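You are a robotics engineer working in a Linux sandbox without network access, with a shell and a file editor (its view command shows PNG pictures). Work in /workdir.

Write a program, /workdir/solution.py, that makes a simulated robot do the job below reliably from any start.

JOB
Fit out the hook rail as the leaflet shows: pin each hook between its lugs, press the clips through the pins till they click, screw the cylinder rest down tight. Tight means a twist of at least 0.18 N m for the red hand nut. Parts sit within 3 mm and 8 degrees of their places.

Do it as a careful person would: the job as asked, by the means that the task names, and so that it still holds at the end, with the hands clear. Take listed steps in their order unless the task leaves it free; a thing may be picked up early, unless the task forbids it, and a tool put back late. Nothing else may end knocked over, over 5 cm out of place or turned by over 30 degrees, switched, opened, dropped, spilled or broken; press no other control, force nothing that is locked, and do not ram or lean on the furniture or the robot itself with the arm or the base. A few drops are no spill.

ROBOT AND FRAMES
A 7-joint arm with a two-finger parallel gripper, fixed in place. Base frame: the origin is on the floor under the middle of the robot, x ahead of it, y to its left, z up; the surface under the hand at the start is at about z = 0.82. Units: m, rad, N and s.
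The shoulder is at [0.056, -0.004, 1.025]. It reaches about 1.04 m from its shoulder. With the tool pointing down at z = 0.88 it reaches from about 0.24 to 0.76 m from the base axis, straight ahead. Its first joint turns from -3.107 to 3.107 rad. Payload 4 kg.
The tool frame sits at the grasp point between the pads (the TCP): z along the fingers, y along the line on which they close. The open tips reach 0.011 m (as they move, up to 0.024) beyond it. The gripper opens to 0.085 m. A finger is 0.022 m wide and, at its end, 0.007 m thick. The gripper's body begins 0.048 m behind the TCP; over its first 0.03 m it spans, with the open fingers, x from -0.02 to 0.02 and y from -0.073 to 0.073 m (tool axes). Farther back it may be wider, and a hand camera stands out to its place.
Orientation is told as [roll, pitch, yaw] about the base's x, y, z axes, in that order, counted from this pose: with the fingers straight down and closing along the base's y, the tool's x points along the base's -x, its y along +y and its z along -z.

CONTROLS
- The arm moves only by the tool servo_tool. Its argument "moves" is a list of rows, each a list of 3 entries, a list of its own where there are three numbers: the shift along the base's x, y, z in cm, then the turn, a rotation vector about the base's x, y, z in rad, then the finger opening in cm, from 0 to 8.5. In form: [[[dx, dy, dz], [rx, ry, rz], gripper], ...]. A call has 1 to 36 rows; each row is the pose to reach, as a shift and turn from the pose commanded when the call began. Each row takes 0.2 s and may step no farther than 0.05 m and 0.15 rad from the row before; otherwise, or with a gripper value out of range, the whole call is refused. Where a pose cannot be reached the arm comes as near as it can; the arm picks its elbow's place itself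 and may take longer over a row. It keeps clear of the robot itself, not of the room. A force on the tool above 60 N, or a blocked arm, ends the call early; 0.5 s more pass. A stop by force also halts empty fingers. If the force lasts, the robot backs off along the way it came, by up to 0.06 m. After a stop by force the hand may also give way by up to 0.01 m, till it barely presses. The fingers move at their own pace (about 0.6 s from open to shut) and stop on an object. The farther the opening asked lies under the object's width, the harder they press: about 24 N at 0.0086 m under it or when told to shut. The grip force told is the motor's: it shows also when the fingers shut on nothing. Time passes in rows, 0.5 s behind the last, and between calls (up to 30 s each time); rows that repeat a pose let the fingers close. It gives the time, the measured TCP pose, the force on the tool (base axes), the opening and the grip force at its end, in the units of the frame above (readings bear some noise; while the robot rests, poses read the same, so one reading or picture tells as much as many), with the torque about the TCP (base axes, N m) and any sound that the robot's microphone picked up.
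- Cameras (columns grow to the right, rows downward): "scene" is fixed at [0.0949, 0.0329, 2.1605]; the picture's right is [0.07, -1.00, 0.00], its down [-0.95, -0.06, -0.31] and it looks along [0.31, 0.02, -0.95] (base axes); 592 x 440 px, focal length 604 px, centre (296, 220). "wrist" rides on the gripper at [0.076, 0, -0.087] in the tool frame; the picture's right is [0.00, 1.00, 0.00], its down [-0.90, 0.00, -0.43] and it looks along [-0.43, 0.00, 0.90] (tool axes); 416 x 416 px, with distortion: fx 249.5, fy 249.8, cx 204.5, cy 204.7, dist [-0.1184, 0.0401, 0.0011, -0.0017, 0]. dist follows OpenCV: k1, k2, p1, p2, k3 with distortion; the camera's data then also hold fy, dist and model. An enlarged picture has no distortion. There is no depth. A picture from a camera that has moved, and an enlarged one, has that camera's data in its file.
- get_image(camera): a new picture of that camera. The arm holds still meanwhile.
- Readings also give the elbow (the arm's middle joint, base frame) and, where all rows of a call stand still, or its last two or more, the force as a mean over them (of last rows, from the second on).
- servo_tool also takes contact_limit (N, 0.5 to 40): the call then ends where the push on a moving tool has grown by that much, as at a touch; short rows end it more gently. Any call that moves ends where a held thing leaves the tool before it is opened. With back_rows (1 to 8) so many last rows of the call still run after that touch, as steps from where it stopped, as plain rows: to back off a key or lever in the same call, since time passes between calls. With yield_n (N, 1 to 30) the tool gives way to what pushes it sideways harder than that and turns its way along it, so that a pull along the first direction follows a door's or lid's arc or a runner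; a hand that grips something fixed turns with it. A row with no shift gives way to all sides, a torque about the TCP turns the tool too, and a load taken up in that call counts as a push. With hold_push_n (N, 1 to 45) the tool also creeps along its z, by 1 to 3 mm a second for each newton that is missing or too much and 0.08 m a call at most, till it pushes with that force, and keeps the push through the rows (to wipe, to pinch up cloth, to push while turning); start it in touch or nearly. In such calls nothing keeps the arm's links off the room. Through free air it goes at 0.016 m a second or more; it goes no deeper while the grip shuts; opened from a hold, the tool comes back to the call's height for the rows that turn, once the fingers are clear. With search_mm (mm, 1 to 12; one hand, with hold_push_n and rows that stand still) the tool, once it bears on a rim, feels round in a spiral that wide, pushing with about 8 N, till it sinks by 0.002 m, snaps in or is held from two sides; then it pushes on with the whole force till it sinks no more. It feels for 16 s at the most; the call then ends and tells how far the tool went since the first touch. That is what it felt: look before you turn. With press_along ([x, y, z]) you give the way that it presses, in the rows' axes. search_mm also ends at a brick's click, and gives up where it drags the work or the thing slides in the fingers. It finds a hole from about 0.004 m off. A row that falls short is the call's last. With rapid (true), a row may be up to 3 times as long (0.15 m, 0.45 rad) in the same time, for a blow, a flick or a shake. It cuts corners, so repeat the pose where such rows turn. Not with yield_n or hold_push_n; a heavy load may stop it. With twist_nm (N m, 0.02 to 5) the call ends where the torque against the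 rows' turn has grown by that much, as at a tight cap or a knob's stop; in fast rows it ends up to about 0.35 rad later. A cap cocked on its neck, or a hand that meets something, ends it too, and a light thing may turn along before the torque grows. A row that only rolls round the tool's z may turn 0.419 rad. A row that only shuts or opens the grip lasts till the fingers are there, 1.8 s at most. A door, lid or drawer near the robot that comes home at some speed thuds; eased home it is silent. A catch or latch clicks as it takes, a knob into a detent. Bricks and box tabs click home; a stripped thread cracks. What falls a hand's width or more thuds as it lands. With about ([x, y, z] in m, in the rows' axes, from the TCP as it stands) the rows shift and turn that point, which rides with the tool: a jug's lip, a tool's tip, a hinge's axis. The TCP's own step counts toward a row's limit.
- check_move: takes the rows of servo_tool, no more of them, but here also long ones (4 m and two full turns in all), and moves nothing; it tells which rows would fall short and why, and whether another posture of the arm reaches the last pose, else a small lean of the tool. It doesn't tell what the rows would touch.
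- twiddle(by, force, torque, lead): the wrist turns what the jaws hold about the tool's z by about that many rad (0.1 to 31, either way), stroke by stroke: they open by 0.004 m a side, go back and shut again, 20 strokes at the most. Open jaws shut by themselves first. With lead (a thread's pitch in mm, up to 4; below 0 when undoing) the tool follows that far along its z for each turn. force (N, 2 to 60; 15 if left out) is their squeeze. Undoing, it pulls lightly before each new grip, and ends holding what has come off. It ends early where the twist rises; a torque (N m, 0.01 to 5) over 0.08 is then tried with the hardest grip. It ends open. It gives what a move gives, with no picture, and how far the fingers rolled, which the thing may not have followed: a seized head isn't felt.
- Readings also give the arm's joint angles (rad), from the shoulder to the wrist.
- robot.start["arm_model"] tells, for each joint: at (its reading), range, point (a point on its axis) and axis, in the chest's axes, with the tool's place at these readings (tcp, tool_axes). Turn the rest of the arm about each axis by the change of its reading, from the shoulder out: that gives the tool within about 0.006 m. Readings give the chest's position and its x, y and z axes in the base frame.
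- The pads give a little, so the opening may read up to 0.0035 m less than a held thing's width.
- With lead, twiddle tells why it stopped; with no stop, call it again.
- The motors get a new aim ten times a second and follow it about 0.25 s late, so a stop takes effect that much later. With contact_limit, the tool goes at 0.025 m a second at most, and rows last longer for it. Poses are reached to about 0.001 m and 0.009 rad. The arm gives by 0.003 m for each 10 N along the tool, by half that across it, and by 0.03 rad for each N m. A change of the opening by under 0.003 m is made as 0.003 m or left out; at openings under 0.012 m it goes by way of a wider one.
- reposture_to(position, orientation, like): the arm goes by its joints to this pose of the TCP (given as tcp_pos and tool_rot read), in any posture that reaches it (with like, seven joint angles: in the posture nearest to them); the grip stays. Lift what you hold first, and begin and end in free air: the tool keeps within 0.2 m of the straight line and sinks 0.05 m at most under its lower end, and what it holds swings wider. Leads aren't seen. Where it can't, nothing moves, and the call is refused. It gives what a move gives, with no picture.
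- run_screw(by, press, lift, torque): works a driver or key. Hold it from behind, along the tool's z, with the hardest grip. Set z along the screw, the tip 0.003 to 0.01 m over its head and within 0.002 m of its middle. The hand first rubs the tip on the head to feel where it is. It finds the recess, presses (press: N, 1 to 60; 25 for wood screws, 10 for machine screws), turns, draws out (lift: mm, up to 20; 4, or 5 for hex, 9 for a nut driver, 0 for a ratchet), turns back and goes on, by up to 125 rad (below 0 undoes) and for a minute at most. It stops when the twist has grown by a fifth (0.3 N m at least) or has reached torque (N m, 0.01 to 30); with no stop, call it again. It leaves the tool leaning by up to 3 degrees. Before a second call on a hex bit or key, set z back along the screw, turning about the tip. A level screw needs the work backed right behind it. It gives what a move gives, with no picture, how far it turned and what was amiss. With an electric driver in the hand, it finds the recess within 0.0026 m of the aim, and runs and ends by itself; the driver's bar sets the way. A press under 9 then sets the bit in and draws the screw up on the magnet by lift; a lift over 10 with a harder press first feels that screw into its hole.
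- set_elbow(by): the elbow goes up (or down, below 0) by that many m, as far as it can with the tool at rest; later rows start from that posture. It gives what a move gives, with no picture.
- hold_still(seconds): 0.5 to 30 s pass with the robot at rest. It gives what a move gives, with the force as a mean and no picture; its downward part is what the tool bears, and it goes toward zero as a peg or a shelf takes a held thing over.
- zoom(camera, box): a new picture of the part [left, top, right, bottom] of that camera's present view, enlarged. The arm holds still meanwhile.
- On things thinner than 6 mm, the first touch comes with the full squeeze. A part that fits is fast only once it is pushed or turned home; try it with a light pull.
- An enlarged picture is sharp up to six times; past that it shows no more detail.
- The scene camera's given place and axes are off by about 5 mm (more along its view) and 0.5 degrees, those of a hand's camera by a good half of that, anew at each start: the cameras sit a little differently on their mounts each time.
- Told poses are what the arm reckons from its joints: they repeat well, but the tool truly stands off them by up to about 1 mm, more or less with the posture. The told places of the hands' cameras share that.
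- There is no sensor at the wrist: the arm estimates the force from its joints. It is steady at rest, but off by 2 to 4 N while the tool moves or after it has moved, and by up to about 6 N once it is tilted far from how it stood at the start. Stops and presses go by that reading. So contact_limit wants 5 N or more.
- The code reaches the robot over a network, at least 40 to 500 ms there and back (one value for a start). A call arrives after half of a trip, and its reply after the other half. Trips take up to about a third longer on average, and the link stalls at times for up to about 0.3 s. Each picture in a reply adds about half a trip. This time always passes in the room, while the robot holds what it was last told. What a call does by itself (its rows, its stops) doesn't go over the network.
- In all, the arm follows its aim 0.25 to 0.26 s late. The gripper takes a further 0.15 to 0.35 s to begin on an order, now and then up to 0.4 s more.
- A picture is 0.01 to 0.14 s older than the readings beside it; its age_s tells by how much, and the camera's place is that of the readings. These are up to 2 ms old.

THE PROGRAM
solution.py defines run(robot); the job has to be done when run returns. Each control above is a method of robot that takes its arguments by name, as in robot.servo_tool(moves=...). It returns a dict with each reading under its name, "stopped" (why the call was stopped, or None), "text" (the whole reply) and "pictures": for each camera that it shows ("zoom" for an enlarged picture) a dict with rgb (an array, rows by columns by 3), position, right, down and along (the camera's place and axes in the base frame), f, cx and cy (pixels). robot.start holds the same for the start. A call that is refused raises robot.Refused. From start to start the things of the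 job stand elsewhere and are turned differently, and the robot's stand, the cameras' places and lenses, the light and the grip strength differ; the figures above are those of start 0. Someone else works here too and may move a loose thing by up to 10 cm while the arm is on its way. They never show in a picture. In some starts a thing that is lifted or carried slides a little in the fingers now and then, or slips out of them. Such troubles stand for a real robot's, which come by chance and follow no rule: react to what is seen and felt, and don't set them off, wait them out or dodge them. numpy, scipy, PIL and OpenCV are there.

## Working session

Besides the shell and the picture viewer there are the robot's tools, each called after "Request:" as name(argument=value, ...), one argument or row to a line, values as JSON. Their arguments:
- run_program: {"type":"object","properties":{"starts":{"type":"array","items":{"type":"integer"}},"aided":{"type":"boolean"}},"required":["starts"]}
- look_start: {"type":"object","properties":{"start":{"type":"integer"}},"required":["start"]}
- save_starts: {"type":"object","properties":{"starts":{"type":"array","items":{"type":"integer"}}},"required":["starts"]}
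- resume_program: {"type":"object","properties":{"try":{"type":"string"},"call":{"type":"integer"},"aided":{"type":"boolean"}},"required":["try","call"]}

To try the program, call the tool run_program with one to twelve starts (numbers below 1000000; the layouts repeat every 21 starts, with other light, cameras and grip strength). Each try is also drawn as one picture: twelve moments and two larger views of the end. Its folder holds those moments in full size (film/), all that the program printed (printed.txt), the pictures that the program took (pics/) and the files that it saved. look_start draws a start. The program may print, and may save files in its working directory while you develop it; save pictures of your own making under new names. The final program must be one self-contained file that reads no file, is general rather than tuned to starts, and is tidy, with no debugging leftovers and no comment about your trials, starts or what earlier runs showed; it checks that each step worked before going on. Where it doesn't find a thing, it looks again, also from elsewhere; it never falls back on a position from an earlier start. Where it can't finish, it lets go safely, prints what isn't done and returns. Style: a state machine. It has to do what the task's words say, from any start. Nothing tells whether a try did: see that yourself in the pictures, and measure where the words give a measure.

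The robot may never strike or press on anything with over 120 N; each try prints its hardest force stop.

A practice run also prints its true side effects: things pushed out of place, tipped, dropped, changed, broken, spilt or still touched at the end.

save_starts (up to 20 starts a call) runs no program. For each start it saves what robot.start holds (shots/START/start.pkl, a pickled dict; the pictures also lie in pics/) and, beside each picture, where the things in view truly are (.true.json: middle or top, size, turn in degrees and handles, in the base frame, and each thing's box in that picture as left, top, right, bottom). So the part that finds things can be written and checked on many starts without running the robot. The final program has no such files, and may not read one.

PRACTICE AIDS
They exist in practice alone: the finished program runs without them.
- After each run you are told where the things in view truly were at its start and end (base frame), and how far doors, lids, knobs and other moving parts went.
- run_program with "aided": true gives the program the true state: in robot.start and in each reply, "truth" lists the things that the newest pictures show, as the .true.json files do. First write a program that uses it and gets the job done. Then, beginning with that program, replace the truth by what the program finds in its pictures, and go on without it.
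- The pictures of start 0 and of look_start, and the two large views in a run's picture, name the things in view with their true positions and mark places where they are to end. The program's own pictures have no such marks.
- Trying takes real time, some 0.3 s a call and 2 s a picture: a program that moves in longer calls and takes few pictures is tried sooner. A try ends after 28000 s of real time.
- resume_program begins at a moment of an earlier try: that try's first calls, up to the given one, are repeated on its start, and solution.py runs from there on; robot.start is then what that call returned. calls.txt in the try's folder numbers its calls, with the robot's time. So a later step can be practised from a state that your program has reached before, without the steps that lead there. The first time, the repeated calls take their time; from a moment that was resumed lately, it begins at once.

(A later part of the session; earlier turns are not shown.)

```bash
cd /workdir; wc -l dev/*.py; cat dev/mk.sh dev/res.sh; cat dev/c_arm.py
```

```text
   349 dev/a_core.py
   164 dev/b_models.py
    61 dev/ba.py
    32 dev/ba2.py
    16 dev/ba3.py
   215 dev/c_arm.py
    85 dev/calib.py
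   262 dev/d_find.py
   122 dev/dbg.py
    44 dev/drop.py
    12 dev/e1.py
    32 dev/e2.py
    36 dev/e3.py
   427 dev/e_place.py
   705 dev/f_job.py
    74 dev/lib0.py
    25 dev/tools.py
    14 dev/x1.py
    19 dev/x2.py
    14 dev/x3.py
  2708 total
#!/bin/sh
cd /workdir; cat dev/a_core.py dev/b_models.py dev/c_arm.py dev/d_find.py dev/e_place.py $(ls dev/f_job.py 2>/dev/null) "$@" > solution.py; python3 -c "import ast;ast.parse(open('solution.py').read())"
#!/bin/sh
# res.sh RUNPREFIX CALL [extra files]
cd /workdir; d=$(ls -d /workdir/runs/$1* | tail -1); echo "RESUME=('$d',$2)" > tmp/res.py; shift; shift; dev/mk.sh dev/dbg.py tmp/res.py "$@"; echo $d


# ---------------------------------------------------------------- the arm

DOWN = np.diag([-1.0, 1.0, -1.0, 1.0])
HIGH = 1.21


class Trouble(Exception):
    """A step did not work; the state machine looks again and retries."""


class OutOfReach(Trouble):
    """The arm fell short of a pose, as when it has wound itself up."""


class Kinematics:
    """The arm as an upper arm, a forearm and a hand, with the elbow straight up."""

    def __init__(self, start):
        model = start["arm_model"]
        chain = np.array([model["point"][k] for k in (1, 3, 5)] + [model["tcp"]]) + start["chest position"]
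        self.shoulder, self.limits = chain[0], np.array(model["range"])
        self.upper, self.fore, self.hand = np.linalg.norm(np.diff(chain, axis=0), axis=1)

    def bearing(self, point):
        return np.arctan2(point[1] - self.shoulder[1], point[0] - self.shoulder[0])

    def joints(self, T):
        wrist = T[:3, 3] - self.hand * T[:3, 2]
        span = np.linalg.norm(wrist - self.shoulder)
        elbow = np.arccos(np.clip((span ** 2 - self.upper ** 2 - self.fore ** 2) / (2 * self.upper * self.fore), -1, 1))
        shoulder = (np.arccos((wrist[2] - self.shoulder[2]) / span)
                    - np.arctan2(self.fore * np.sin(elbow), self.upper + self.fore * np.cos(elbow)))
        R = turn(-Y * (shoulder + elbow)) @ turn(-Z * self.bearing(wrist)) @ T
        return np.array([self.bearing(wrist), shoulder, 0, elbow, -np.arctan2(R[1, 2], R[0, 2]),
                         np.arccos(np.clip(R[2, 2], -1, 1)), np.arctan2(R[2, 1], R[2, 0])])

    def strain(self, T):
        """0 for a pose that the arm takes with ease, 1 or more for one that it cannot be trusted to reach."""
        q = self.joints(T)
        return max(0, (0.8 - q[3]) / 0.45, (q[3] - self.limits[3, 1] + 0.25) / 0.2, (q[5] - self.limits[5, 1] + 0.3) / 0.2,
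                   (0.5 - q[5]) / 0.2, (0.13 - q[1]) / 0.1, abs(q[4]) - 0.8, min(abs(q[6]) - self.limits[6, 1] + 0.3, 0.3) * 2)


def twist(T):
    """The part of a rotation that is about the vertical."""
    return np.arctan2(T[1, 0] - T[0, 1], T[0, 0] + T[1, 1])


def wrap(angle):
    return (angle + np.pi) % (2 * np.pi) - np.pi


def between(A, B, step=0.045, turn_step=0.12, extra_turn=0.0):
    """Poses from A (left out) to B; the turn about the vertical is the short one, plus extra_turn."""
    spin = twist(B @ inv(A)) + extra_turn
    lean = rotvec(turn(-Z * spin) @ B @ inv(A))
    way = B[:3, 3] - A[:3, 3]
    n = int(np.ceil(max(np.linalg.norm(way) / step, np.hypot(spin, np.linalg.norm(lean)) / turn_step, 1e-6)))
    poses = []
    for t in np.arange(1, n + 1) / n:
        poses.append(turn(Z * spin * t) @ turn(lean * t) @ A)
        poses[-1][:3, 3] = A[:3, 3] + way * t
    return poses


def looking_at(point, side, lean, distance, aside=10 * DEG):
    """The tool pose from which the camera sees a point from a distance.

    side is the compass direction from the tool to its camera, lean the angle of the sight line from straight
    down toward the fingers' side, aside the angle by which the point lies off the picture's middle, away from them.
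    """
    T = turn(Z * (side + np.pi)) @ turn(Y * (25.5 * DEG - lean - aside)) @ DOWN
    sight = apply(turn(Z * (side + np.pi)) @ turn(-Y * lean), -Z)
    return shift(*(point - distance * sight - apply(T, CAMERA[:3, 3]))) @ T


class Arm:
    """Moves and pictures. Tool poses are kept in the frame of the wrist camera's readings."""

    def __init__(self, robot):
        self.robot, self.reading = robot, robot.start
        self.lens = robot.start["pictures"]["wrist"]
        self.bias, self.mount = np.zeros(3), np.eye(4)
        self.order = 85.0
        self.heard, self.owed = "", np.zeros(3)
        self.kinematics = Kinematics(robot.start)

    @property
    def pose(self):
        T = shift(*(self.reading["tcp_pos"] + self.bias))
        T[:3, :3] = Rotation.from_euler("xyz", self.reading["tool_rot"]).as_matrix()
        return T @ DOWN

    @property
    def opening(self):
        return self.reading["opening"] / MM

    @property
    def force(self):
        return np.array(self.reading.get("mean force", self.reading["force"]))

    def call(self, name, **arguments):
        try:
            self.reading = getattr(self.robot, name)(**arguments)
        except self.robot.Refused as refusal:
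            raise Trouble(f"{name} was refused: {refusal}") from None
        self.heard += str(self.reading.get("heard", ""))
        stopped = self.reading["stopped"] or next((key for key in self.reading if "out of reach" in key), None)
        return stopped and stopped.split(";")[0]

    def extra_turn(self, *path):
        """The whole turns to add to the short way along a path from here, so that the wrist stays within its range."""
        poses = [path[0]] + [T for A, B in zip(path, path[1:]) for T in between(A, B, 0.2, 0.5)]
        rolls = np.unwrap([self.reading["joint angles"][6]] + [self.kinematics.joints(T)[6] for T in poses])
        return 0.0 if abs(rolls[-1]) < np.pi + 0.15 else -2 * np.pi * np.sign(rolls[-1])

    def follow(self, poses, **options):
        """Runs along the poses and comes to rest; returns why the arm stopped early, if it did."""
        for _ in range(len(poses) // 10 + 6):
            now = self.pose
            poses = between(now, poses[0], 0.049, 0.14) + poses[1:]
            turned = np.cumsum([np.linalg.norm(rotvec(a @ inv(b))) for a, b in zip(poses, [now] + poses)])
            n = min(34, int((turned < 2).sum()))
            batch, poses = poses[:n], poses[n:]
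            rows = [[((T[:3, 3] - now[:3, 3]) * 100).tolist(), rotvec(T @ inv(now)).tolist(), self.order / 10]
                    for T in batch + batch[-1:] * (0 if poses else 2)]
            stopped = self.call("servo_tool", moves=rows, **options)
            self.owed = np.zeros(3) if stopped else self.owed + batch[-1][:3, 3] - self.pose[:3, 3]
            if stopped or not poses:
                return stopped
        return "out of reach"

    def glide(self, poses):
        stopped = self.follow(poses)
        if stopped:
            raise Trouble(f"the arm stopped ({stopped})")

    def ease(self):
        """Takes back most of the way that the arm was told to go but could not, so that it barely presses."""
        if np.linalg.norm(self.owed) > 2.5 * MM:
            self.follow([shift(*(-0.8 * self.owed)) @ self.pose])

    def move(self, goal, step=0.045, then=None):
        """A straight move that has to arrive; given the pose that comes `then`, it may turn the long way round."""
        for turns in (self.extra_turn(self.pose, goal, then) if then is not None else 0.0, 0.0):
            stopped = self.follow(between(self.pose, goal, step, extra_turn=turns))
            error = offset(self.pose, goal)
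            if stopped or np.linalg.norm(error[:3]) > 15 * MM:
                break
            if np.linalg.norm(error[:3]) < 4 * MM and np.linalg.norm(error[3:]) < 3 * DEG:
                self.owed = np.zeros(3)
                return
        if stopped and "out of reach" not in stopped and "near the robot" not in stopped:
            raise Trouble(f"the arm stopped ({stopped})")
        raise OutOfReach("the arm fell short")

    def aim(self, goal, way, point, tolerance):
        """Lines a point of the tool up with its place at the goal, across the way that it will go next.

        The arm ignores steps under a millimetre, so each correction is made with a short run-up.
        """
        way = unit(way)
        for _ in range(5):
            miss = apply(goal, point) - apply(self.pose, point)
            if np.linalg.norm(np.cross(miss, way)) < tolerance * MM and np.linalg.norm(offset(self.pose, goal)[3:]) < 0.8 * DEG:
                return
            target = self.pose @ nudge(offset(self.pose, goal) * 0.85)
            self.glide([shift(*(-3 * MM * way)) @ target, target])

    def grip(self, opening):
        """Opens or shuts the fingers; on opening them, the arm gives up the way that it still owed."""
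        self.order, self.owed = float(np.clip(opening, 0, 85)), self.owed * (opening < self.opening)
        self.call("servo_tool", moves=[[[0, 0, 0], [0, 0, 0], self.order / 10]] * 4)

    def view(self, point, half):
        """An enlarged wrist picture of a point with `half` metres around it."""
        q = apply(inv(self.pose @ CAMERA @ self.mount), point)
        lens = self.lens
        size = np.array(lens["rgb"].shape[1::-1])
        slope = q[:2] / max(q[2], 0.02)
        k1, k2 = lens.get("dist", (0, 0))[:2]
        r2 = min(slope @ slope, 1.0)
        centre = slope * (1 + k1 * r2 + k2 * r2 ** 2) * lens["f"] + (lens["cx"], lens["cy"])
        reach = np.clip(half / max(q[2], 0.02) * lens["f"], size.min() / 12, size.min() / 2 - 0.1)
        centre = np.clip(centre, reach + 0.05, size - reach - 0.05)
        reply = self.robot.zoom(camera="wrist", box=np.r_[centre - reach, centre + reach].tolist())
        view = View(reply["pictures"]["zoom"], self.mount)
        view.tool, view.target = view.told @ inv(CAMERA), point
        view.occluders = [(hand_shape(round(self.opening)).model, view.tool)]
        self.bias = view.tool[:3, 3] - self.reading["tcp_pos"]
        return view

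    def reposture(self, goal):
        """Goes to a pose high above the table by the joints, into the plain elbow-up posture."""
        like = self.kinematics.joints(goal)
        angles = Rotation.from_matrix((goal @ DOWN)[:3, :3]).as_euler("xyz")
        self.call("reposture_to", position=(goal[:3, 3] - self.bias).tolist(), orientation=angles.tolist(), like=like.tolist())
        self.call("hold_still", seconds=0.5)

    def rise(self):
        """Goes up above everything, and as far out as leaves the arm room; returns the upright pose at that place."""
        bearing, here = self.kinematics.bearing(self.pose[:3, 3]), self.pose
        high = placed(0.52 * np.cos(bearing), 0.52 * np.sin(bearing), HIGH, bearing) @ DOWN
        if here[2, 3] < HIGH - 0.15:
            self.follow(between(here, shift(z=HIGH - 0.15 - here[2, 3]) @ here))
        self.follow(between(self.pose, shift(*(high[:3, 3] - self.pose[:3, 3])) @ self.pose))
        if self.pose[2, 3] < HIGH - 0.09:
            raise Trouble("the arm cannot rise")
        return high

    def unwind(self):
        """Takes up the plain posture again."""
        self.reposture(self.rise())
```

```bash
cd /workdir; sed -n 1,420p dev/f_job.py
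```

```text
# ---------------------------------------------------------------- ways to take a part and to set it down

STEEPEST = 62 * DEG
REGRASP = 10


class Grasp:
    """The tool's pose in a part's frame, with the pads on both sides of a point (mm, degrees).

    Without spin the pads close along y and the camera is toward -x; a lean below zero tips the hand toward
    its camera. side shifts the pads toward the camera, and depth is how far their tips pass the point.
    A depth below zero makes it a pinch: the tips press on what the part lies on, so as not to ride over it.
    """

    def __init__(self, point, width, cost, spin=0, roll=0, lean=0, side=0, depth=8):
        R = Rotation.from_euler("ZXY", (spin, roll, lean), degrees=True).as_rotvec()
        self.tool = mm(*point) @ turn(R) @ DOWN @ mm(side, 0, depth - reach_of_tips(width))
        self.point, self.width, self.cost, self.pinch = np.array(point) * MM, width, cost, depth < 0

    @lru_cache(maxsize=None)
    def fits(self, shape):
        """Whether the hand, a little open, comes to this grasp without meeting the rest of the part."""
        part = Obstacles([Thing("", shape, pose=np.eye(4))], -np.inf)
        return all(part.clearance(hand_shape(round(self.width + 7)), self.tool @ mm(z=-back)) > 0 for back in (0, 15, 30))


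def grasps_all_round(point, width, depths, spin=0, roll=0, cost=3, leans=range(0, 360, 15)):
    """Grasps from all sides across one line, also with the corners of the pads, for a part that has fallen anyhow."""
    return [Grasp(point, width, cost + (max(depths) - depth) / 2 + abs(side) / 5, spin + flip, -roll if flip else roll, lean,
                  side * (11 - min(depth, 6)), depth)
            for flip, lean, side, depth in product((0, 180), leans, (0, -1, 1), depths)]


def hook_grasps(point, depths, flats, edges):
    """By its faces from above; a fallen hook also by its eye, by the flats of its strap, or across its edges."""
    grasps = [Grasp(point, 12, 0.7 * (spin > 0) + abs(lean) / 40 + (depth < max(depths)), spin, lean=lean, depth=depth)
              for spin, lean, depth in product((-90, 90), (0, -12, 12, -25, 25, -40, 40), depths)]
    for spot in ((0, 0, 4), *edges):
        grasps += grasps_all_round(spot, 12, (8, 4), 90)
    for spot, width, roll in [((0, 0, 0), 26, 0), ((0, -6, 0), 26, 90), *flats]:
        grasps += grasps_all_round(spot, width, (4.4, 3), 0, roll)
    return grasps


def pin_grasps():
    """By the head, to push it in; by the shank or by its ends, to lay it down the right way up."""
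    grasps = [Grasp((-HEAD_LENGTH / 2, 0, 0), 2 * HEAD_RADIUS, 0.6 * (way < 0) + abs(side - 8) / 10 + (6 - depth) / 2,
                    90 - 90 * way, roll * way, lean * way, side * way, depth)
              for roll, way, lean, side, depth in product((0, -5, 5, -10, 10, -14, 14, -20, 20, -30, 30), (1, -1),
                                                          (0, -3, -6, -12, -20, -30), (8, 10, 3), (6, 4.5, 3, 2))]
    slants = [(0, 3.5), *product((-35, -15, 15, 35, 45, 55, 75), (3.2, 4.5))]
    for x, roll, way, (lean, depth) in product((19, 32), range(0, 360, 15), (1, -1), slants):
        grasps.append(Grasp((x, 0, 0), 2 * SHANK_RADIUS, 5.2 - depth / 2 + (x > 19), 90 - 90 * way, roll * way, lean * way,
                            np.sign(lean) * (11 - depth) * way, depth))
    for roll in range(0, 360, 30):
        grasps += [Grasp((16.4, 0, 0), HEAD_LENGTH + PIN_LENGTH, 5, spin, 0, roll, depth=3) for spin in (-90, 90)]
    return grasps


def clip_grasps():
    """The pads reach well down the straight leg, which keeps the clip upright while it is pressed.

    A fallen clip is also taken across its loop from any side, by its faces, or with a pinch where it lies flat.
    """
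    loop, legs = ((0, 9.45, 37.8), 21.3), ((0, 3.9, 3), 10.2)
    grasps = [Grasp(*loop, 0.7 * (way > 0) + abs(lean - 10) / 25 + (15 - depth) / 2, 90 - 90 * way, 0, lean * way, -side * way, depth)
              for way, lean, (depth, side) in product((1, -1), (10, 7, 15, 22, 30, 40), ((15, 8), (13, 8), (11, 7), (8, 3)))]
    grasps += grasps_all_round(*loop, (7, 5, 3.5), cost=5) + grasps_all_round(*legs, (5,), cost=7)
    grasps += grasps_all_round(loop[0], 2.4, (9, 6, 2), 90, cost=5)
    for y, z in ((4, 18), (4, 4), (18, 38), (9, 46), (0, 34)):
        grasps += grasps_all_round((0, y, z), 2.4, (2.5,), 90, cost=8)
    pinches = [(((0, y, 24), 48.2), 90, 6 + abs(y - 6) / 8) for y in (6, 2, 10)]
    pinches += [(((0, 9.45, z), 21.3), 0, cost) for z, cost in ((31, 7), (37.8, 9), (44, 10))]
    return grasps + [Grasp(*spot, cost, spin, -roll if spin else roll, lean, depth=-0.8)
                     for (spot, roll, cost), spin, lean in product(pinches, (0, 180), (90, -90))]


def rest_grasps():
    """By the band from above; a fallen rest also by the band from any side, or by its plate."""
    spots = {a: apply(shift(y=-182.4) @ turn(Z * a * DEG), (0, 148.5, 12)) for a in (0, -9.5, 9.5, -17, 17)}
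    grasps = [Grasp(spot, 3.2, abs(a) / 12 + abs(lean) / 30, a + spin, lean=lean, depth=depth) for a, spot in spots.items()
              for spin, (lean, depth) in product((0, 180), ((0, 6.5), (-15, 3.5), (15, 3.5), (-30, 2), (30, 2)))]
    for a in (-9.5, 9.5, -17, 17):
        grasps += grasps_all_round(spots[a] - 4 * Z, 3.2, (4,), a, cost=4)
    for y in (0, -18):
        grasps += grasps_all_round((0, y, 2), 30, (4, 0.8), 90, cost=4)
    return grasps + grasps_all_round((0, 0, 2), REST_THICKNESS, (8,), 0, 90, 4)


def nut_grasps():
    """Between the lobes or across two of them, and from any side, since the nut may have fallen over."""
    grasps = grasps_all_round((0, 0, 10), NUT_HEIGHT, (5,), 0, 90, 5)
    for spin in range(0, 360, 30):
        width, cost = (30.3, 0.5) if spin % 60 else (26.5, 0)
        grasps += [Grasp((0, 0, 14), width, cost + abs(lean) / 30 + (11 - depth) / 5, spin, 0, lean, depth=depth)
                   for lean, depth in product((0, -8, 8, -15, 15, -22, 22), (11, 8, 5.5))]
        grasps += grasps_all_round((0, 0, 13.5), width, (7, 4), spin, cost=cost + 2) if spin < 180 else []
    return grasps


class Goal:
    """A pose for a part, reached along `way` over the last `run` mm; the hand may slant by `slant` at most.

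    Its seat costs nothing; any other place costs the more, the more regrasps are still to come. leads_on tells
    whether the part can be taken on to a cheaper goal from its landing, the worst place where it may come to lie
    (None while that is not known).
    """

    def __init__(self, pose, run, way=-Z, cost=0.0, slant=STEEPEST, leads_on=None):
        self.pose, self.run, self.way, self.cost, self.slant = pose, run * MM, way, cost, slant
        self.final, self.snug = cost == 0, cost < REGRASP
        self.leads_on, self.landing = self.snug or leads_on, pose

    def short(self, pose):
        """How far a pose lies before the goal, along the way."""
        return (self.pose[:3, 3] - pose[:3, 3]) @ self.way

    def before(self, distance):
        return shift(*(-distance * self.way)) @ self.pose


class Step:
    """A step of the leaflet: a part, its seat on the rail, and the point of the part that goes in first.

    The part is pushed in with `push` N, and is in once it is less than `slack` mm from its seat.
    """

    def __init__(self, part, seat, run, grasps, push, slack, lead=(0, 0, 0), way=-Z):
        self.part, self.seat, self.run, self.way = part, seat, run, way
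        self.grasps, self.push, self.slack, self.lead = grasps, push, slack * MM, np.array(lead) * MM
        self.attempts, self.fast = 0, False


def slant_of(T):
    return angle_between(T[:3, 2], -Z)


# ---------------------------------------------------------------- the job

BACK_OFF = 40
TIGHT = 0.3
PATIENCE = 24


class Job(Workplace):
    """The state machine. Each state is a method that returns the next one, or raises Trouble."""

    def __init__(self, robot):
        super().__init__(robot)
        hooks = [hook_grasps((0, -8, 68), (27, 18), [((0, -13, 52), 35.9, 0), ((0, 3, 28), 4, 0)], [(0, 3, 35), (0, -13, 72)]),
                 hook_grasps((0, -5, 37), (21, 11), [((0, -26, 55), 4, 0), ((0, -11, 38), 4, 90)], [(0, -8, 37), (0, -26, 54)])]
        pins, clips, self.steps = pin_grasps(), clip_grasps(), []
        for k, side in enumerate((-1, 1)):
            pin = mm(side * (LUG_CENTRE + LUG_OUTER + 0.5), 0, PIN_LEVEL - 0.3) @ turn(Z * np.pi * k)
            self.steps += [Step(self.hooks[k], mm(side * LUG_CENTRE, -0.7, PIN_LEVEL), 32, hooks[k], 5, 5, (0, 0, -13)),
                           Step(self.pins[k], pin, PIN_LENGTH + 4, pins, 10, 3, (PIN_LENGTH, 0, 0), X),
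                           Step(self.clips[k], pin @ mm(CROSS_HOLE, 0, -12), 22, clips, 5, 3)]
        self.steps += [Step(self.rest, mm(z=RAIL_TOP), 21, rest_grasps(), 5, 3),
                       Step(self.nut, mm(z=RAIL_TOP + REST_THICKNESS), 18, nut_grasps(), 5, 10)]
        self.step = self.grasp = self.goal = self.back = None
        self.goals, self.gap, self.daring, self.straight_on = [], 85, 0.0, False
        self.setbacks, self.surveyed = 0, False

    @property
    def part(self):
        return self.step.part

    def run(self):
        state = self.survey
        while state:
            try:
                state = state()
            except Trouble as trouble:
                print(f"Trouble: {trouble}.")
                self.setbacks += 1
                if self.step:
                    self.step.attempts += 1
                spent = self.setbacks > 12 or self.step and self.step.attempts > PATIENCE + 6
                state = None if state == self.finish else self.finish if spent else self.recover
        undone = [step.part.name for step in self.steps if not step.part.fitted]
        print(f"Not done: {', '.join(undone)}." if undone else "The hook rail is fitted out.")

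    # ------------------------------------------------------------ planning

    def seat(self, step):
        """Where the part of a step belongs; a clip belongs in its pin as that really lies."""
        seat = self.rail.pose @ step.seat
        if step.part in self.clips:
            seat[:2, 3] = apply(self.pins[self.clips.index(step.part)].pose, np.array([CROSS_HOLE, 0, 3]) * MM)[:2]
        return Goal(seat, step.run, seat[:3, :3] @ step.way)

    def engaged(self):
        """Whether the part is on its way into its seat, so that it can only go on or back."""
        seat, pose = self.seat(self.step), self.part.pose
        short = seat.short(pose)
        return (self.part in [*self.pins, *self.clips, self.nut] and short < seat.run - 5 * MM
                and np.linalg.norm(apply(pose, self.step.lead) - apply(seat.before(short), self.step.lead)) < 3.5 * MM
                and angle_between(pose[:3, :3] @ self.step.way, seat.way) < 15 * DEG)

    def seated(self, step):
        miss = offset(self.seat(step).pose, step.part.pose)
        turned = angle_between(step.part.pose[:3, 2], Z) if step.part is self.nut else np.linalg.norm(miss[3:])
        return np.linalg.norm(miss[:3]) < 2.2 * MM and turned < 6.5 * DEG

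    def free_spot(self):
        """A place on the table before the rail that has room round it and is easy to reach."""
        obstacles = Obstacles(self.around(self.part))
        spots = [placed(*(self.rail.pose @ mm(x, y))[:2, 3], TABLE, 0) for x in range(-280, 281, 40) for y in (-110, -150, -190)]
        return max(spots, key=lambda T: obstacles.clearance(NUT, T, 0, 0.11) - abs(np.linalg.norm(T[:2, 3]) - 0.5) / 2
                   - np.linalg.norm(T[:3, 3] - self.part.centre) / 20)

    def ledges(self):
        """Goals at which a clip lies flat on the rail or on a block's base, its loop out in the air for the pads to get round.

        A brink is a frame on an edge or just inside a corner, with its x pointing outward.
        """
        def corner(x, y, z, way):
            return mm(x, y, z) @ turn(Z * way * DEG) @ mm(-6)

        brinks = [(self.rail, turn(Z * way * DEG) @ mm(RAIL_END, 0, RAIL_TOP)) for way in (0, 180)]
        brinks += [(self.rail, corner(side * SHELF_SIDE, SHELF_FRONT, RAIL_TOP, side * a - 90)) for side in (-1, 1) for a in (35, 45, 55)]
        for block, quarter in product(self.around(*self.loose[2:], self.rail, self.leaflet), range(4)):
            x, y, z = block.shape.halves[0][[quarter % 2, 1 - quarter % 2, 2]] / MM
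            spots = [corner(x, y, 2 * z, 45), *(mm(x, share * y, 2 * z) for share in (-0.7, -0.35, 0, 0.35, 0.7))]
            brinks += [(block, turn(Z * quarter * np.pi / 2) @ spot) for spot in spots]
        obstacles, goals = Obstacles(self.around(self.part)), []
        for (thing, brink), way in product(brinks, (0, np.pi)):
            T = thing.pose @ brink @ mm(z=3.2) @ turn(Y * np.pi / 2) @ turn(Z * way) @ mm(0, -6.5, -30)
            if obstacles.clearance(CLIP, T) > 1.9 * MM:
                goals.append(Goal(T, 10, cost=REGRASP + 3 * np.linalg.norm(T[:3, 3] - self.part.centre)))
                goals[-1].landing = mm(z=-2) @ T @ mm(z=-2)
        return goals

    def list_goals(self):
        """Where the part may go next, cheapest first: its seat, or another place from which it is taken anew.

        A clip that is held by its faces can be let go aslant, to fall flat. Failing all else, a part that lies
        in a tight place is brought into the open.
        """
        part, seat, run, spot = self.part, self.seat(self.step), self.step.run, self.free_spot()

        def on_table(lie, regrasps, leads_on=None, height=1.5):
            lie = shift(*-apply(lie, part.shape.model.centre)[:2], height * MM - lowest(part.shape, lie)) @ lie
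            return [Goal(spot @ turn(Z * a * DEG) @ lie, 10, cost=REGRASP * regrasps, leads_on=leads_on) for a in range(0, 360, 30)]

        goals = [seat]
        if part is self.nut:
            goals = [Goal(seat.pose @ turn(Z * a * DEG), run, slant=6 * DEG) for a in range(0, 360, 15)]
        elif part in self.pins and not self.engaged():
            goals.append(Goal(seat.before(18 * MM), run - 18, seat.way, REGRASP / 2))
        elif part in self.clips and not self.engaged():
            goals += [Goal(seat.pose @ turn(Z * a * DEG), run, seat.way, REGRASP / 2) for a in (-20, 20, 160, 180, 200)]
            goals += self.ledges()
            for tilt, roll in product((25, -25), range(0, 360, 45)):
                goals += on_table(turn(Y * tilt * DEG) @ turn(X * roll * DEG), 3, leads_on=True, height=5)
        for regrasps, lies in enumerate([*part.rests, [part.pose]], 1):
            goals += [goal for lie in lies for goal in on_table(lie, regrasps)]
        obstacles = Obstacles(self.around(part))
        if (obstacles.clearance(part.shape, part.pose, 0, 0.07) < obstacles.clearance(NUT, spot, 0, 0.07) - 25 * MM
                or abs(np.linalg.norm(part.centre[:2]) - 0.5) > 0.15):
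            goals += on_table(part.pose, len(part.rests) + 2, leads_on=True)
        return sorted(goals, key=lambda goal: goal.cost)

    def obstacles(self, level=TABLE):
        """What the hand must keep clear of at a part that seems to lie on some level."""
        return Obstacles(self.around(self.part), min(level, TABLE))

    def effort(self, obstacles, T, width, end):
        """The cost of working at a tool pose, and the opening with which to come and go; None if it cannot be done.

        The hand comes or goes with open fingers along its own z, and with shut ones to the pose `end`.
        """
        back, least = T @ mm(z=-BACK_OFF), (0.8 - self.daring) * MM
        room = obstacles.clearance(hand_shape(round(width)), T)
        if room < least:
            return None
        strain = max(self.kinematics.strain(P) for P in (T, back, end, shift(z=15 * MM) @ end))
        if strain >= 1 + self.daring / 2:
            return None
        room = min([room] + [obstacles.clearance(hand_shape(round(width)), P) for P in between(T, end, 10 * MM)])
        for gap, needed in ((width + 12, 1.5 * MM), (width + 7, least)):
            free = min(room, *(obstacles.clearance(hand_shape(round(gap)), P) for P in [T, *between(T, back, 10 * MM)]))
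            if free > needed:
                return strain + (slant_of(T) / (40 * DEG)) ** 2 + 0.5 * max(2.5 - free / MM, 0) + 0.3 * (gap < width + 10), gap
        return None

    def best_goal(self, goals, hold, width, limit=np.inf):
        """The cheapest goal under a limit for a part that is held so: (cost, goal, opening), or None."""
        obstacles, best, tool = self.obstacles(), None, inv(hold)
        for goal in goals:
            if goal.cost >= limit:
                break
            if goal.leads_on is False or slant_of(goal.pose @ tool) > goal.slant + self.daring * 10 * DEG:
                continue
            effort = self.effort(obstacles, goal.pose @ tool, width, goal.before(goal.run) @ tool)
            if effort and goal.cost + effort[0] < limit:
                if goal.leads_on is None:
                    goal.leads_on = bool(self.best_grasp(goal.landing, [g for g in self.goals if g.cost < goal.cost - 4], True))
                if goal.leads_on:
                    limit = goal.cost + effort[0]
                    best = limit, goal, effort[1]
        return best

    def best_grasp(self, pose, goals, any_will_do=False, out=25 * MM * Z):
        """The cheapest grasp that takes the part from a pose to one of the goals: (grasp, opening), or None."""
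        obstacles, best, limit = self.obstacles(lowest(self.part.shape, pose)), None, np.inf
        options = [(slant_of(pose @ grasp.tool), grasp) for grasp in self.step.grasps]
        options = [(grasp.cost + (slant / (40 * DEG)) ** 2, grasp) for slant, grasp in options if slant < STEEPEST]
        for least, grasp in sorted(options, key=lambda option: option[0]):
            if least >= limit or (best and any_will_do):
                break
            T = pose @ grasp.tool
            effort = grasp.fits(self.part.shape) and self.effort(obstacles, T, grasp.width, shift(*out) @ T)
            onward = effort and self.best_goal(goals, inv(grasp.tool), grasp.width, limit - grasp.cost - effort[0])
            if onward:
                best, limit = (grasp, effort[1]), grasp.cost + effort[0] + onward[0]
        return best

    def plan(self):
        """Chooses a grasp, at need with less room to spare; tells whether there is one."""
        part, seat, engaged = self.part, self.seat(self.step), self.engaged()
        short = max(seat.short(part.pose), 0)
        lined_up = part is self.nut or np.linalg.norm(offset(seat.pose, part.pose)[3:]) < 35 * DEG
        for self.daring in (0.0, 0.7):
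            self.goals = self.list_goals()
            if engaged and lined_up:
                onward = [Goal(g.pose, short / MM + 1.5, g.way, slant=g.slant) for g in self.goals if g.final]
                best = self.best_grasp(part.pose, onward, out=0 * Z)
                if best:
                    self.goals, self.straight_on = onward, True
                    self.grasp, self.gap = best
                    return True
            best = self.best_grasp(part.pose, self.goals, out=(short - seat.run) * seat.way if engaged else 25 * MM * Z)
            if best:
                self.straight_on = False
                self.grasp, self.gap = best
                return True
        return False

    def plan_drag(self):
        """A tool pose with the shut fingertips on top of the part, and a shift that draws it into the open.

        Where it is hemmed in, a short nudge has to do, another way each time.
        """
        part, model, hand = self.part, self.part.shape.model, hand_shape(0)
        others, itself = self.obstacles(), Obstacles([part], -np.inf)

        def room(move):
            return others.clearance(part.shape, shift(*move) @ part.pose, 0, 50 * MM)

        def merit(move):
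            return room(move) - np.linalg.norm(move) / 8 - abs(np.linalg.norm((part.centre + move)[:2]) - 0.5) / 3

        moves = [apply(turn(Z * a * DEG), X * distance * MM) for a in range(0, 360, 15) for distance in (25, 45, 70)]
        least = min(room(0 * X), 3 * MM) - 2 * MM
        moves = sorted((m for m in moves if all(room(m * share) > least for share in np.arange(1, 9) / 8)), key=merit)[::-1]
        nudges = [apply(turn(Z * (2.4 * self.step.attempts + a * DEG)), X * 12 * MM) for a in range(0, 360, 45)]
        tops = np.maximum(model.n1 @ part.pose[2, :3], model.n2 @ part.pose[2, :3]) > 0.8
        spots = apply(part.pose, (model.a + model.b)[tops] / 2)
        spots = spots[np.linspace(0, len(spots) - 1, min(len(spots), 16)).astype(int)]
        spots = spots[np.argsort(np.linalg.norm((spots - part.centre)[:, :2], axis=1))]
        for choice, lean, spot, spin in product((moves[:12], nudges), (0, 20, -20, 35, 50, 65), spots, range(0, 360, 20)):
            T = Grasp(spot / MM, 0, 0, spin, 0, lean, 11 * np.sign(lean), 0).tool
            way_in = [mm(z=4) @ T @ mm(z=-back) for back in range(0, BACK_OFF + 1, 10)]
            if (all(self.kinematics.strain(P) < 1 for P in way_in[::4]) and itself.clearance(hand, way_in[0]) > 2 * MM
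                    and all(others.clearance(hand, P) > 1 * MM for P in [T, *way_in])):
                for move in choice:
                    end = shift(*move) @ T
                    way_out = [*between(T, end, 8 * MM), mm(z=8) @ end @ mm(z=-BACK_OFF)]
                    if self.kinematics.strain(way_out[-1]) < 1 and all(others.clearance(hand, P) > 1 * MM for P in way_out):
                        return T, move
        raise Trouble(f"there is no way to take the {part.name}")

    def way_up(self):
        """Tool poses that lift the held part, after drawing it from under the rail if need be."""
        obstacles, low = Obstacles(self.around(self.part.holder)), shift(z=8 * MM) @ self.pose
        least = min(self.room(obstacles, low) - 1 * MM, 3 * MM)
        for distance, a in product((0, 15, 30, 45, 60), np.arange(12) * 30 * DEG):
            aside = mm(distance * np.cos(a), distance * np.sin(a)) @ low
            poses = between(low, aside, 8 * MM) + between(aside, shift(z=0.07) @ aside, 8 * MM)
            if all(self.room(obstacles, T) > least for T in poses) and self.kinematics.strain(aside) < 1:
                return [low, aside, shift(z=18 * MM) @ aside] if distance else [shift(z=18 * MM) @ low]
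        return [shift(z=18 * MM) @ low]

    # ------------------------------------------------------------ small moves and looks

    def creep(self, end, limit, step=1.5):
        """Moves the tool slowly to a pose; tells whether a touch of `limit` N stopped it."""
        stopped = self.follow(between(self.pose, end, step * MM, 0.03), contact_limit=limit)
        if stopped and "as much as was asked" not in stopped:
            raise Trouble(f"the arm stopped ({stopped})")
        return bool(stopped)

    def feel_round(self, way):
        """Leads a part that bears on a rim round in a widening spiral, with a growing push along the way."""
        side = unit(np.cross(way, self.pose[:3, 1]))
        turns = np.arange(24)[:, None]
        steps = way * np.minimum(1 + 0.7 * turns, 6) + np.minimum(0.5 + 0.15 * turns, 2) * (
            side * np.cos(0.8 * turns) + np.cross(way, side) * np.sin(0.8 * turns))
        self.ease()
        self.glide([mm(*step) @ self.pose for step in [*steps, way * 6]])

    def slide_in(self):
        """Pushes the part along the way of its goal, feeling past rims; tells how far before the goal it stopped."""
        goal, step = self.goal, self.step
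        beyond = 0 if goal.way[2] > -0.5 and not goal.final else 6 if self.part in [*self.pins, *self.hooks] and goal.final else 3.5
        for tries_left in (2, 1, 0):
            distance = goal.short(self.pose @ self.hold) + beyond * MM
            self.creep(shift(*(goal.way * distance)) @ self.pose, step.push if goal.snug else 5)
            short = goal.short(self.pose @ self.hold)
            if short < step.slack or not (tries_left and goal.snug) or self.part in self.clips:
                break
            self.feel_round(goal.way)
            if goal.short(self.pose @ self.hold) > short - 1 * MM:
                break
        return short

    def see_hold(self):
```

```bash
cd /workdir; sed -n 420,710p dev/f_job.py
```

```text
    def see_hold(self):
        """Measures how the part sits in the fingers; it may have slid down, swung or rolled between the pads."""
        model, pads = self.part.shape.model, shift(*apply(self.hold, self.grasp.point))
        view = self.view(apply(self.pose @ self.hold, model.centre), model.radius + 16 * MM)
        others = self.solids(self.pose[:3, 3], self.part)
        down = pads @ turn(Y * np.arctan2(-view.tool[2, 0], -view.tool[2, 2]))
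        if self.part in self.clips and self.grasp.width < 3:    # seen edge on, it shows only its sideways errors
            moves = [(np.eye(4), spread(0.2, 0.7, 0.2, 2, 0.3, 2))]
        else:
            rolls = (0, -14, 14, -28, 28) if self.part in self.clips else (0,)
            moves = [(np.eye(4), spread(0.7, 0.7, 0.7, 2, 2, 1.5))]
            moves += [(mm(z=way) @ turn(Y * swing * DEG) @ turn(X * roll * DEG), spread(1.2, 0.7, 3, 4, 7, 2))
                      for way, swing, roll in product((1, 6, 11, 16, 21), (0, -18, 18), rolls)]
        holds = [(down @ move @ inv(down) @ self.hold, sigma) for move, sigma in moves]
        fits = [Fit([view], model, view.tool @ hold, covariance(sigma, inv(hold) @ down), others, 60) for hold, sigma in holds]

        def merit(fit):
            """The farther the part is to have slid, the better the picture has to bear it out."""
            slide = np.linalg.norm(apply(fit.pose, model.points) - apply(fits[0].pose, model.points), axis=1).mean()
            return fit.quality - 0.007 * slide / MM + 0.03 * (fit is fits[0])

        fair = [fit for fit in fits if fit.count > 40 and fit.quality > (SEEN - 0.04 if fit is fits[0] else SEEN + 0.1)]
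        if not fair:
            raise Trouble(f"the {self.part.name} was not made out in the fingers")
        self.hold = inv(view.tool) @ max(fair, key=merit).pose
        return view

    def see_seat(self, view):
        """Allows for the little by which the tool truly stands off its told pose, as the rail in the picture shows."""
        point = self.goal.pose[:3, 3]
        frame, sight = inv(self.rail.pose) @ shift(*point), unit(view.eye - point)
        fit = Fit([view], RAIL.model, self.rail.pose, covariance(spread(0.7, 0.7, 0.7, 0.15, 0.15, 0.15), frame),
                  self.solids(point, self.rail), 30)
        if fit.quality > 0.55:
            miss = (fit.pose @ frame)[:3, 3] - point
            self.hold = inv(self.pose) @ shift(*(sight * (miss @ sight) - miss)) @ self.pose @ self.hold

    def gripping(self):
        return self.opening > max(self.grasp.width - 4.5, self.order + 0.7) and self.reading["finger_force"] > 2

    def choose_goal(self, goals):
        """Takes the best of the goals for the part as it is held; tells whether any would do."""
        self.daring += 0.3
        best = self.best_goal(goals, self.hold, self.grasp.width)
        self.daring -= 0.3
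        if best:
            _, self.goal, self.gap = best
        return bool(best)

    def let_go(self):
        """Opens the fingers a little and draws the hand back."""
        self.ease()
        if self.held:
            self.held.pose, self.held = self.pose @ self.hold, None
        self.back = self.pose @ mm(z=-BACK_OFF)
        self.grip(self.gap)
        self.move(self.back, 8 * MM)
        self.back = None

    def lower(self):
        """Lets go of the part on whatever is below it."""
        self.creep(shift(z=TABLE - self.pose[2, 3]) @ self.pose, 6, 3)
        self.let_go()

    # ------------------------------------------------------------ the states

    def survey(self):
        """Finds the rail, sets the camera right against it, and takes a first look at the loose things."""
        scene, base = View(self.robot.start["pictures"]["scene"]), self.kinematics.shoulder
        middle = self.kinematics.bearing(scene.on_level(scene.size / 2, TABLE))
        self.rise()
        for bearing in middle + np.array([0, 25, -25, 50, -50]) * DEG:
            spot = np.r_[base[:2] + 0.54 * np.array([np.cos(bearing), np.sin(bearing)]), TABLE]
            self.reposture(looking_at(spot, bearing, 0, 0.5, 0))
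            pads = self.see_pads()
            if self.see_rail(self.view(spot, 1)):
                break
        else:
            raise Trouble("the rail was not found")
        self.measure_rail(pads)
        for x, y, slant in [(0, -70, 0), (-290, -60, 0), (290, -60, 0), (150, -260, 0), (-150, -260, 0),
                            (-90, 0, -40), (90, 0, -40), (150, 100, 0), (-150, 100, 0)]:
            view = self.look_down_on(apply(self.rail.pose, np.array([x, y, 0]) * MM), slant * DEG)
            if view and not slant:
                self.review(view)
            if view:
                self.keep_picture(view)
        near, far = sorted(self.steps[1:5:3], key=lambda step: np.linalg.norm((self.rail.pose @ step.seat)[:2, 3]))
        if self.at_home(near.part) and not self.at_home(far.part):
            near.part.pose, far.part.pose = far.part.pose, near.part.pose
        self.surveyed = True
        return self.choose

    def choose(self):
        """Takes up the first step of the leaflet that is not done."""
        self.step = next((step for step in self.steps if not step.part.fitted), None)
        return self.find if self.step else self.finish

    def find(self):
        self.locate(self.part, doubt=self.setbacks % 3 == 2)
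        if self.part in self.clips and not self.at_home(self.part) and not self.engaged():
            self.measure_blocks()
        return self.judge

    def check(self):
        """Looks at the part where it was let go."""
        return self.judge if self.inspect(self.part) else self.find

    def judge(self):
        self.part.fitted = self.seated(self.step) and (self.step.fast or self.part not in [*self.clips, self.nut])
        if self.part.fitted:
            self.setbacks = 0
            return self.choose
        return self.pick if self.step.attempts < PATIENCE else self.finish

    def pick(self):
        part, seat, engaged = self.part, self.seat(self.step), self.engaged()
        if not self.plan():
            return self.drag
        self.grip(self.gap)
        self.travel(part.pose @ self.grasp.tool @ mm(z=-BACK_OFF))
        if not self.still_there(part):
            raise Trouble(f"the {part.name} is no longer where it was")
        T, self.back = part.pose @ self.grasp.tool, self.pose
        self.aim(T @ mm(z=-BACK_OFF + 5), T[:3, 2], np.zeros(3), 0.55)
        if self.creep(T @ mm(z=-2 * self.grasp.pinch), 8, 3):
            raise Trouble(f"the fingers met something on their way to the {part.name}")
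        if self.grasp.pinch:
            self.grip(self.grasp.width + 5)
            self.creep(mm(z=-5) @ T, 5, 0.7)
            self.glide([mm(z=-6) @ self.pose])
        self.grip(self.grasp.width - 3.5 if self.grasp.pinch else 0)
        if not self.gripping() or self.opening > self.grasp.width + 2.5:
            raise Trouble(f"the fingers did not close on the {part.name} as they should")
        self.held, self.hold, self.back = part, inv(self.pose) @ part.pose, None
        self.step.attempts, self.setbacks = self.step.attempts + 1, 0
        self.ease()
        if self.straight_on:
            return self.tighten if part is self.nut else self.push_on
        for T in [shift(*(seat.short(part.pose) - seat.run) * seat.way) @ self.pose] if engaged else self.way_up():
            if self.creep(T, 15, 4):
                self.let_go()
                raise Trouble(f"the {part.name} is caught on something")
        return self.carry

    def drag(self):
        """Draws a part that cannot be grasped where it lies into the open, under the shut fingertips."""
        if self.engaged():
            raise Trouble(f"there is no way to take the {self.part.name} on")
        T, move = self.plan_drag()
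        self.step.attempts, self.gap = self.step.attempts + 1, 0
        self.grip(0)
        self.travel(mm(z=4) @ T @ mm(z=-BACK_OFF))
        self.back = self.pose
        if self.creep(mm(z=4) @ T, 8, 3) or not self.creep(mm(z=-6) @ T, 6):
            raise Trouble(f"the {self.part.name} was not felt where it should be")
        self.glide([mm(z=-1.5) @ self.pose])
        start = self.pose
        self.creep(shift(*move) @ start, 12, 3)
        self.part.pose = self.pose @ inv(start) @ self.part.pose
        self.ease()
        self.glide([mm(z=8) @ self.pose])
        self.let_go()
        return self.check

    def carry(self):
        """Brings the part before its goal, and makes sure there how it is held."""
        self.see_hold()
        for _ in range(4):
            if not self.choose_goal([g for g in self.goals if not g.snug or self.setbacks < 3]):
                raise Trouble(f"there is no way to set the {self.part.name} down as it is held")
            before = shift(z=8 * MM) @ self.goal.before(self.goal.run)
            self.travel(before @ inv(self.hold))
            view = self.see_hold()
            if np.linalg.norm(offset(before, self.pose @ self.hold) / spread(4, 4, 4, 6, 6, 6)) < 1 and self.choose_goal([self.goal]):
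                if self.goal.snug:
                    self.see_seat(view)
                return self.set_down
        raise Trouble(f"the {self.part.name} keeps shifting in the fingers")

    def push_on(self):
        """Goes on with a part that was left on its way into its seat, and lets go of it where it ends."""
        self.goal = self.goals[0]
        self.creep(self.goal.before(self.goal.run) @ inv(self.hold), 10)
        if self.slide_in() < self.step.slack and self.part in self.clips:
            return self.press
        self.let_go()
        return self.check

    def set_down(self):
        """Lines the part up and slides it along the way into its goal."""
        goal = self.goal
        start, self.back = goal.before(goal.run) @ inv(self.hold), self.pose
        if self.creep(start, 6, 4):
            raise Trouble(f"the {self.part.name} met something before its place")
        self.aim(start, goal.way, apply(self.hold, self.step.lead), 0.3)
        short = self.slide_in()
        if goal.snug and short > self.step.slack:
            self.ease()
            self.creep(start, 25, 3)
            raise Trouble(f"the {self.part.name} stuck {short / MM:.0f} mm before its seat")
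        self.back = None
        if goal.final and self.part is self.nut:
            return self.tighten
        if goal.final and self.part in self.clips and slant_of(self.pose) < 33 * DEG:
            return self.press
        self.let_go()
        return self.check

    def press(self):
        """Presses the clip ever harder until it clicks, or slides too far in the fingers."""
        self.heard, level = "", self.pose[2, 3]
        for _ in range(12):
            depth = np.clip((11 - self.force[2]) * 0.8, 2, 8)
            stopped = self.follow(between(self.pose, mm(z=-depth) @ self.pose, 2 * MM))
            if stopped or self.heard or level - self.pose[2, 3] > 5 * MM or self.force[2] > 22:
                break
        self.step.fast = "snap" in self.heard or "click" in self.heard
        self.let_go()
        return self.check

    def tighten(self):
        """Takes the nut high on its knob, and runs it down its thread until the twist says that it is tight."""
        self.ease()
        self.nut.pose, self.held = self.pose @ self.hold, None
        self.grip(self.grasp.width + 9)
        start = placed(*self.seat(self.step).pose[:2, 3], self.nut.pose[2, 3] + 8 * MM, twist(self.pose @ DOWN)) @ DOWN
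        self.glide([start @ mm(z=-reach_of_tips(self.grasp.width))])
        level = self.pose[2, 3]
        for _ in range(6):
            stopped = self.call("twiddle", by=12.5, force=20, torque=TIGHT, lead=1.25)
            self.order = self.opening
            if stopped:
                break
        self.nut.pose = shift(z=self.pose[2, 3] - level) @ self.nut.pose
        self.step.fast, self.gap = "torque asked for" in (stopped or ""), 42
        self.let_go()
        return self.check

    def recover(self):
        """Gets the hand free after a trouble, and goes on from what it then holds."""
        dropped = self.held and not self.gripping()
        if dropped:
            self.held.pose, self.held = self.pose @ self.hold, None
            self.part.lose()
        if not self.held and self.order < self.gap:
            self.grip(self.gap)
        if self.back is not None:
            back, self.back = self.back, None
            self.move(back, 8 * MM)
        if self.held:
            return self.carry if self.setbacks < 5 and self.step.attempts < PATIENCE else self.put_aside
        if self.setbacks > 8 or self.step and self.step.attempts >= PATIENCE:
            return self.finish
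        if dropped and np.linalg.norm(self.part.last_seen - self.seat(self.step).pose[:3, 3]) < 0.1:
            return self.look_back
        return self.choose if self.surveyed else self.survey

    def put_aside(self):
        """Lowers the part, just as it is held, on to a free spot of the table, or else on to what is below."""
        level = lowest(self.part.shape, self.pose @ self.hold)
        above = shift(*(self.free_spot()[:3, 3] - [*self.pose[:2, 3], level - 0.04])) @ self.pose
        legs = self.route(above)
        if legs:
            self.travel(above, legs)
        self.lower()
        return self.look_back

    def look_back(self):
        """Makes sure that the part which this one goes into has not been knocked from its place."""
        if self.part not in [*self.hooks, self.rest]:
            before = self.steps[self.steps.index(self.step) - 1]
            before.part.fitted = self.inspect(before.part) and self.seated(before)
        return self.choose

    def finish(self):
        """Puts down what is still held, and takes the hand clear of the work."""
        if self.held:
            self.lower()
        if self.surveyed:
            self.look_down_on(self.rail.pose[:3, 3])
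        return None


def run(robot):
    Job(robot).run()
```

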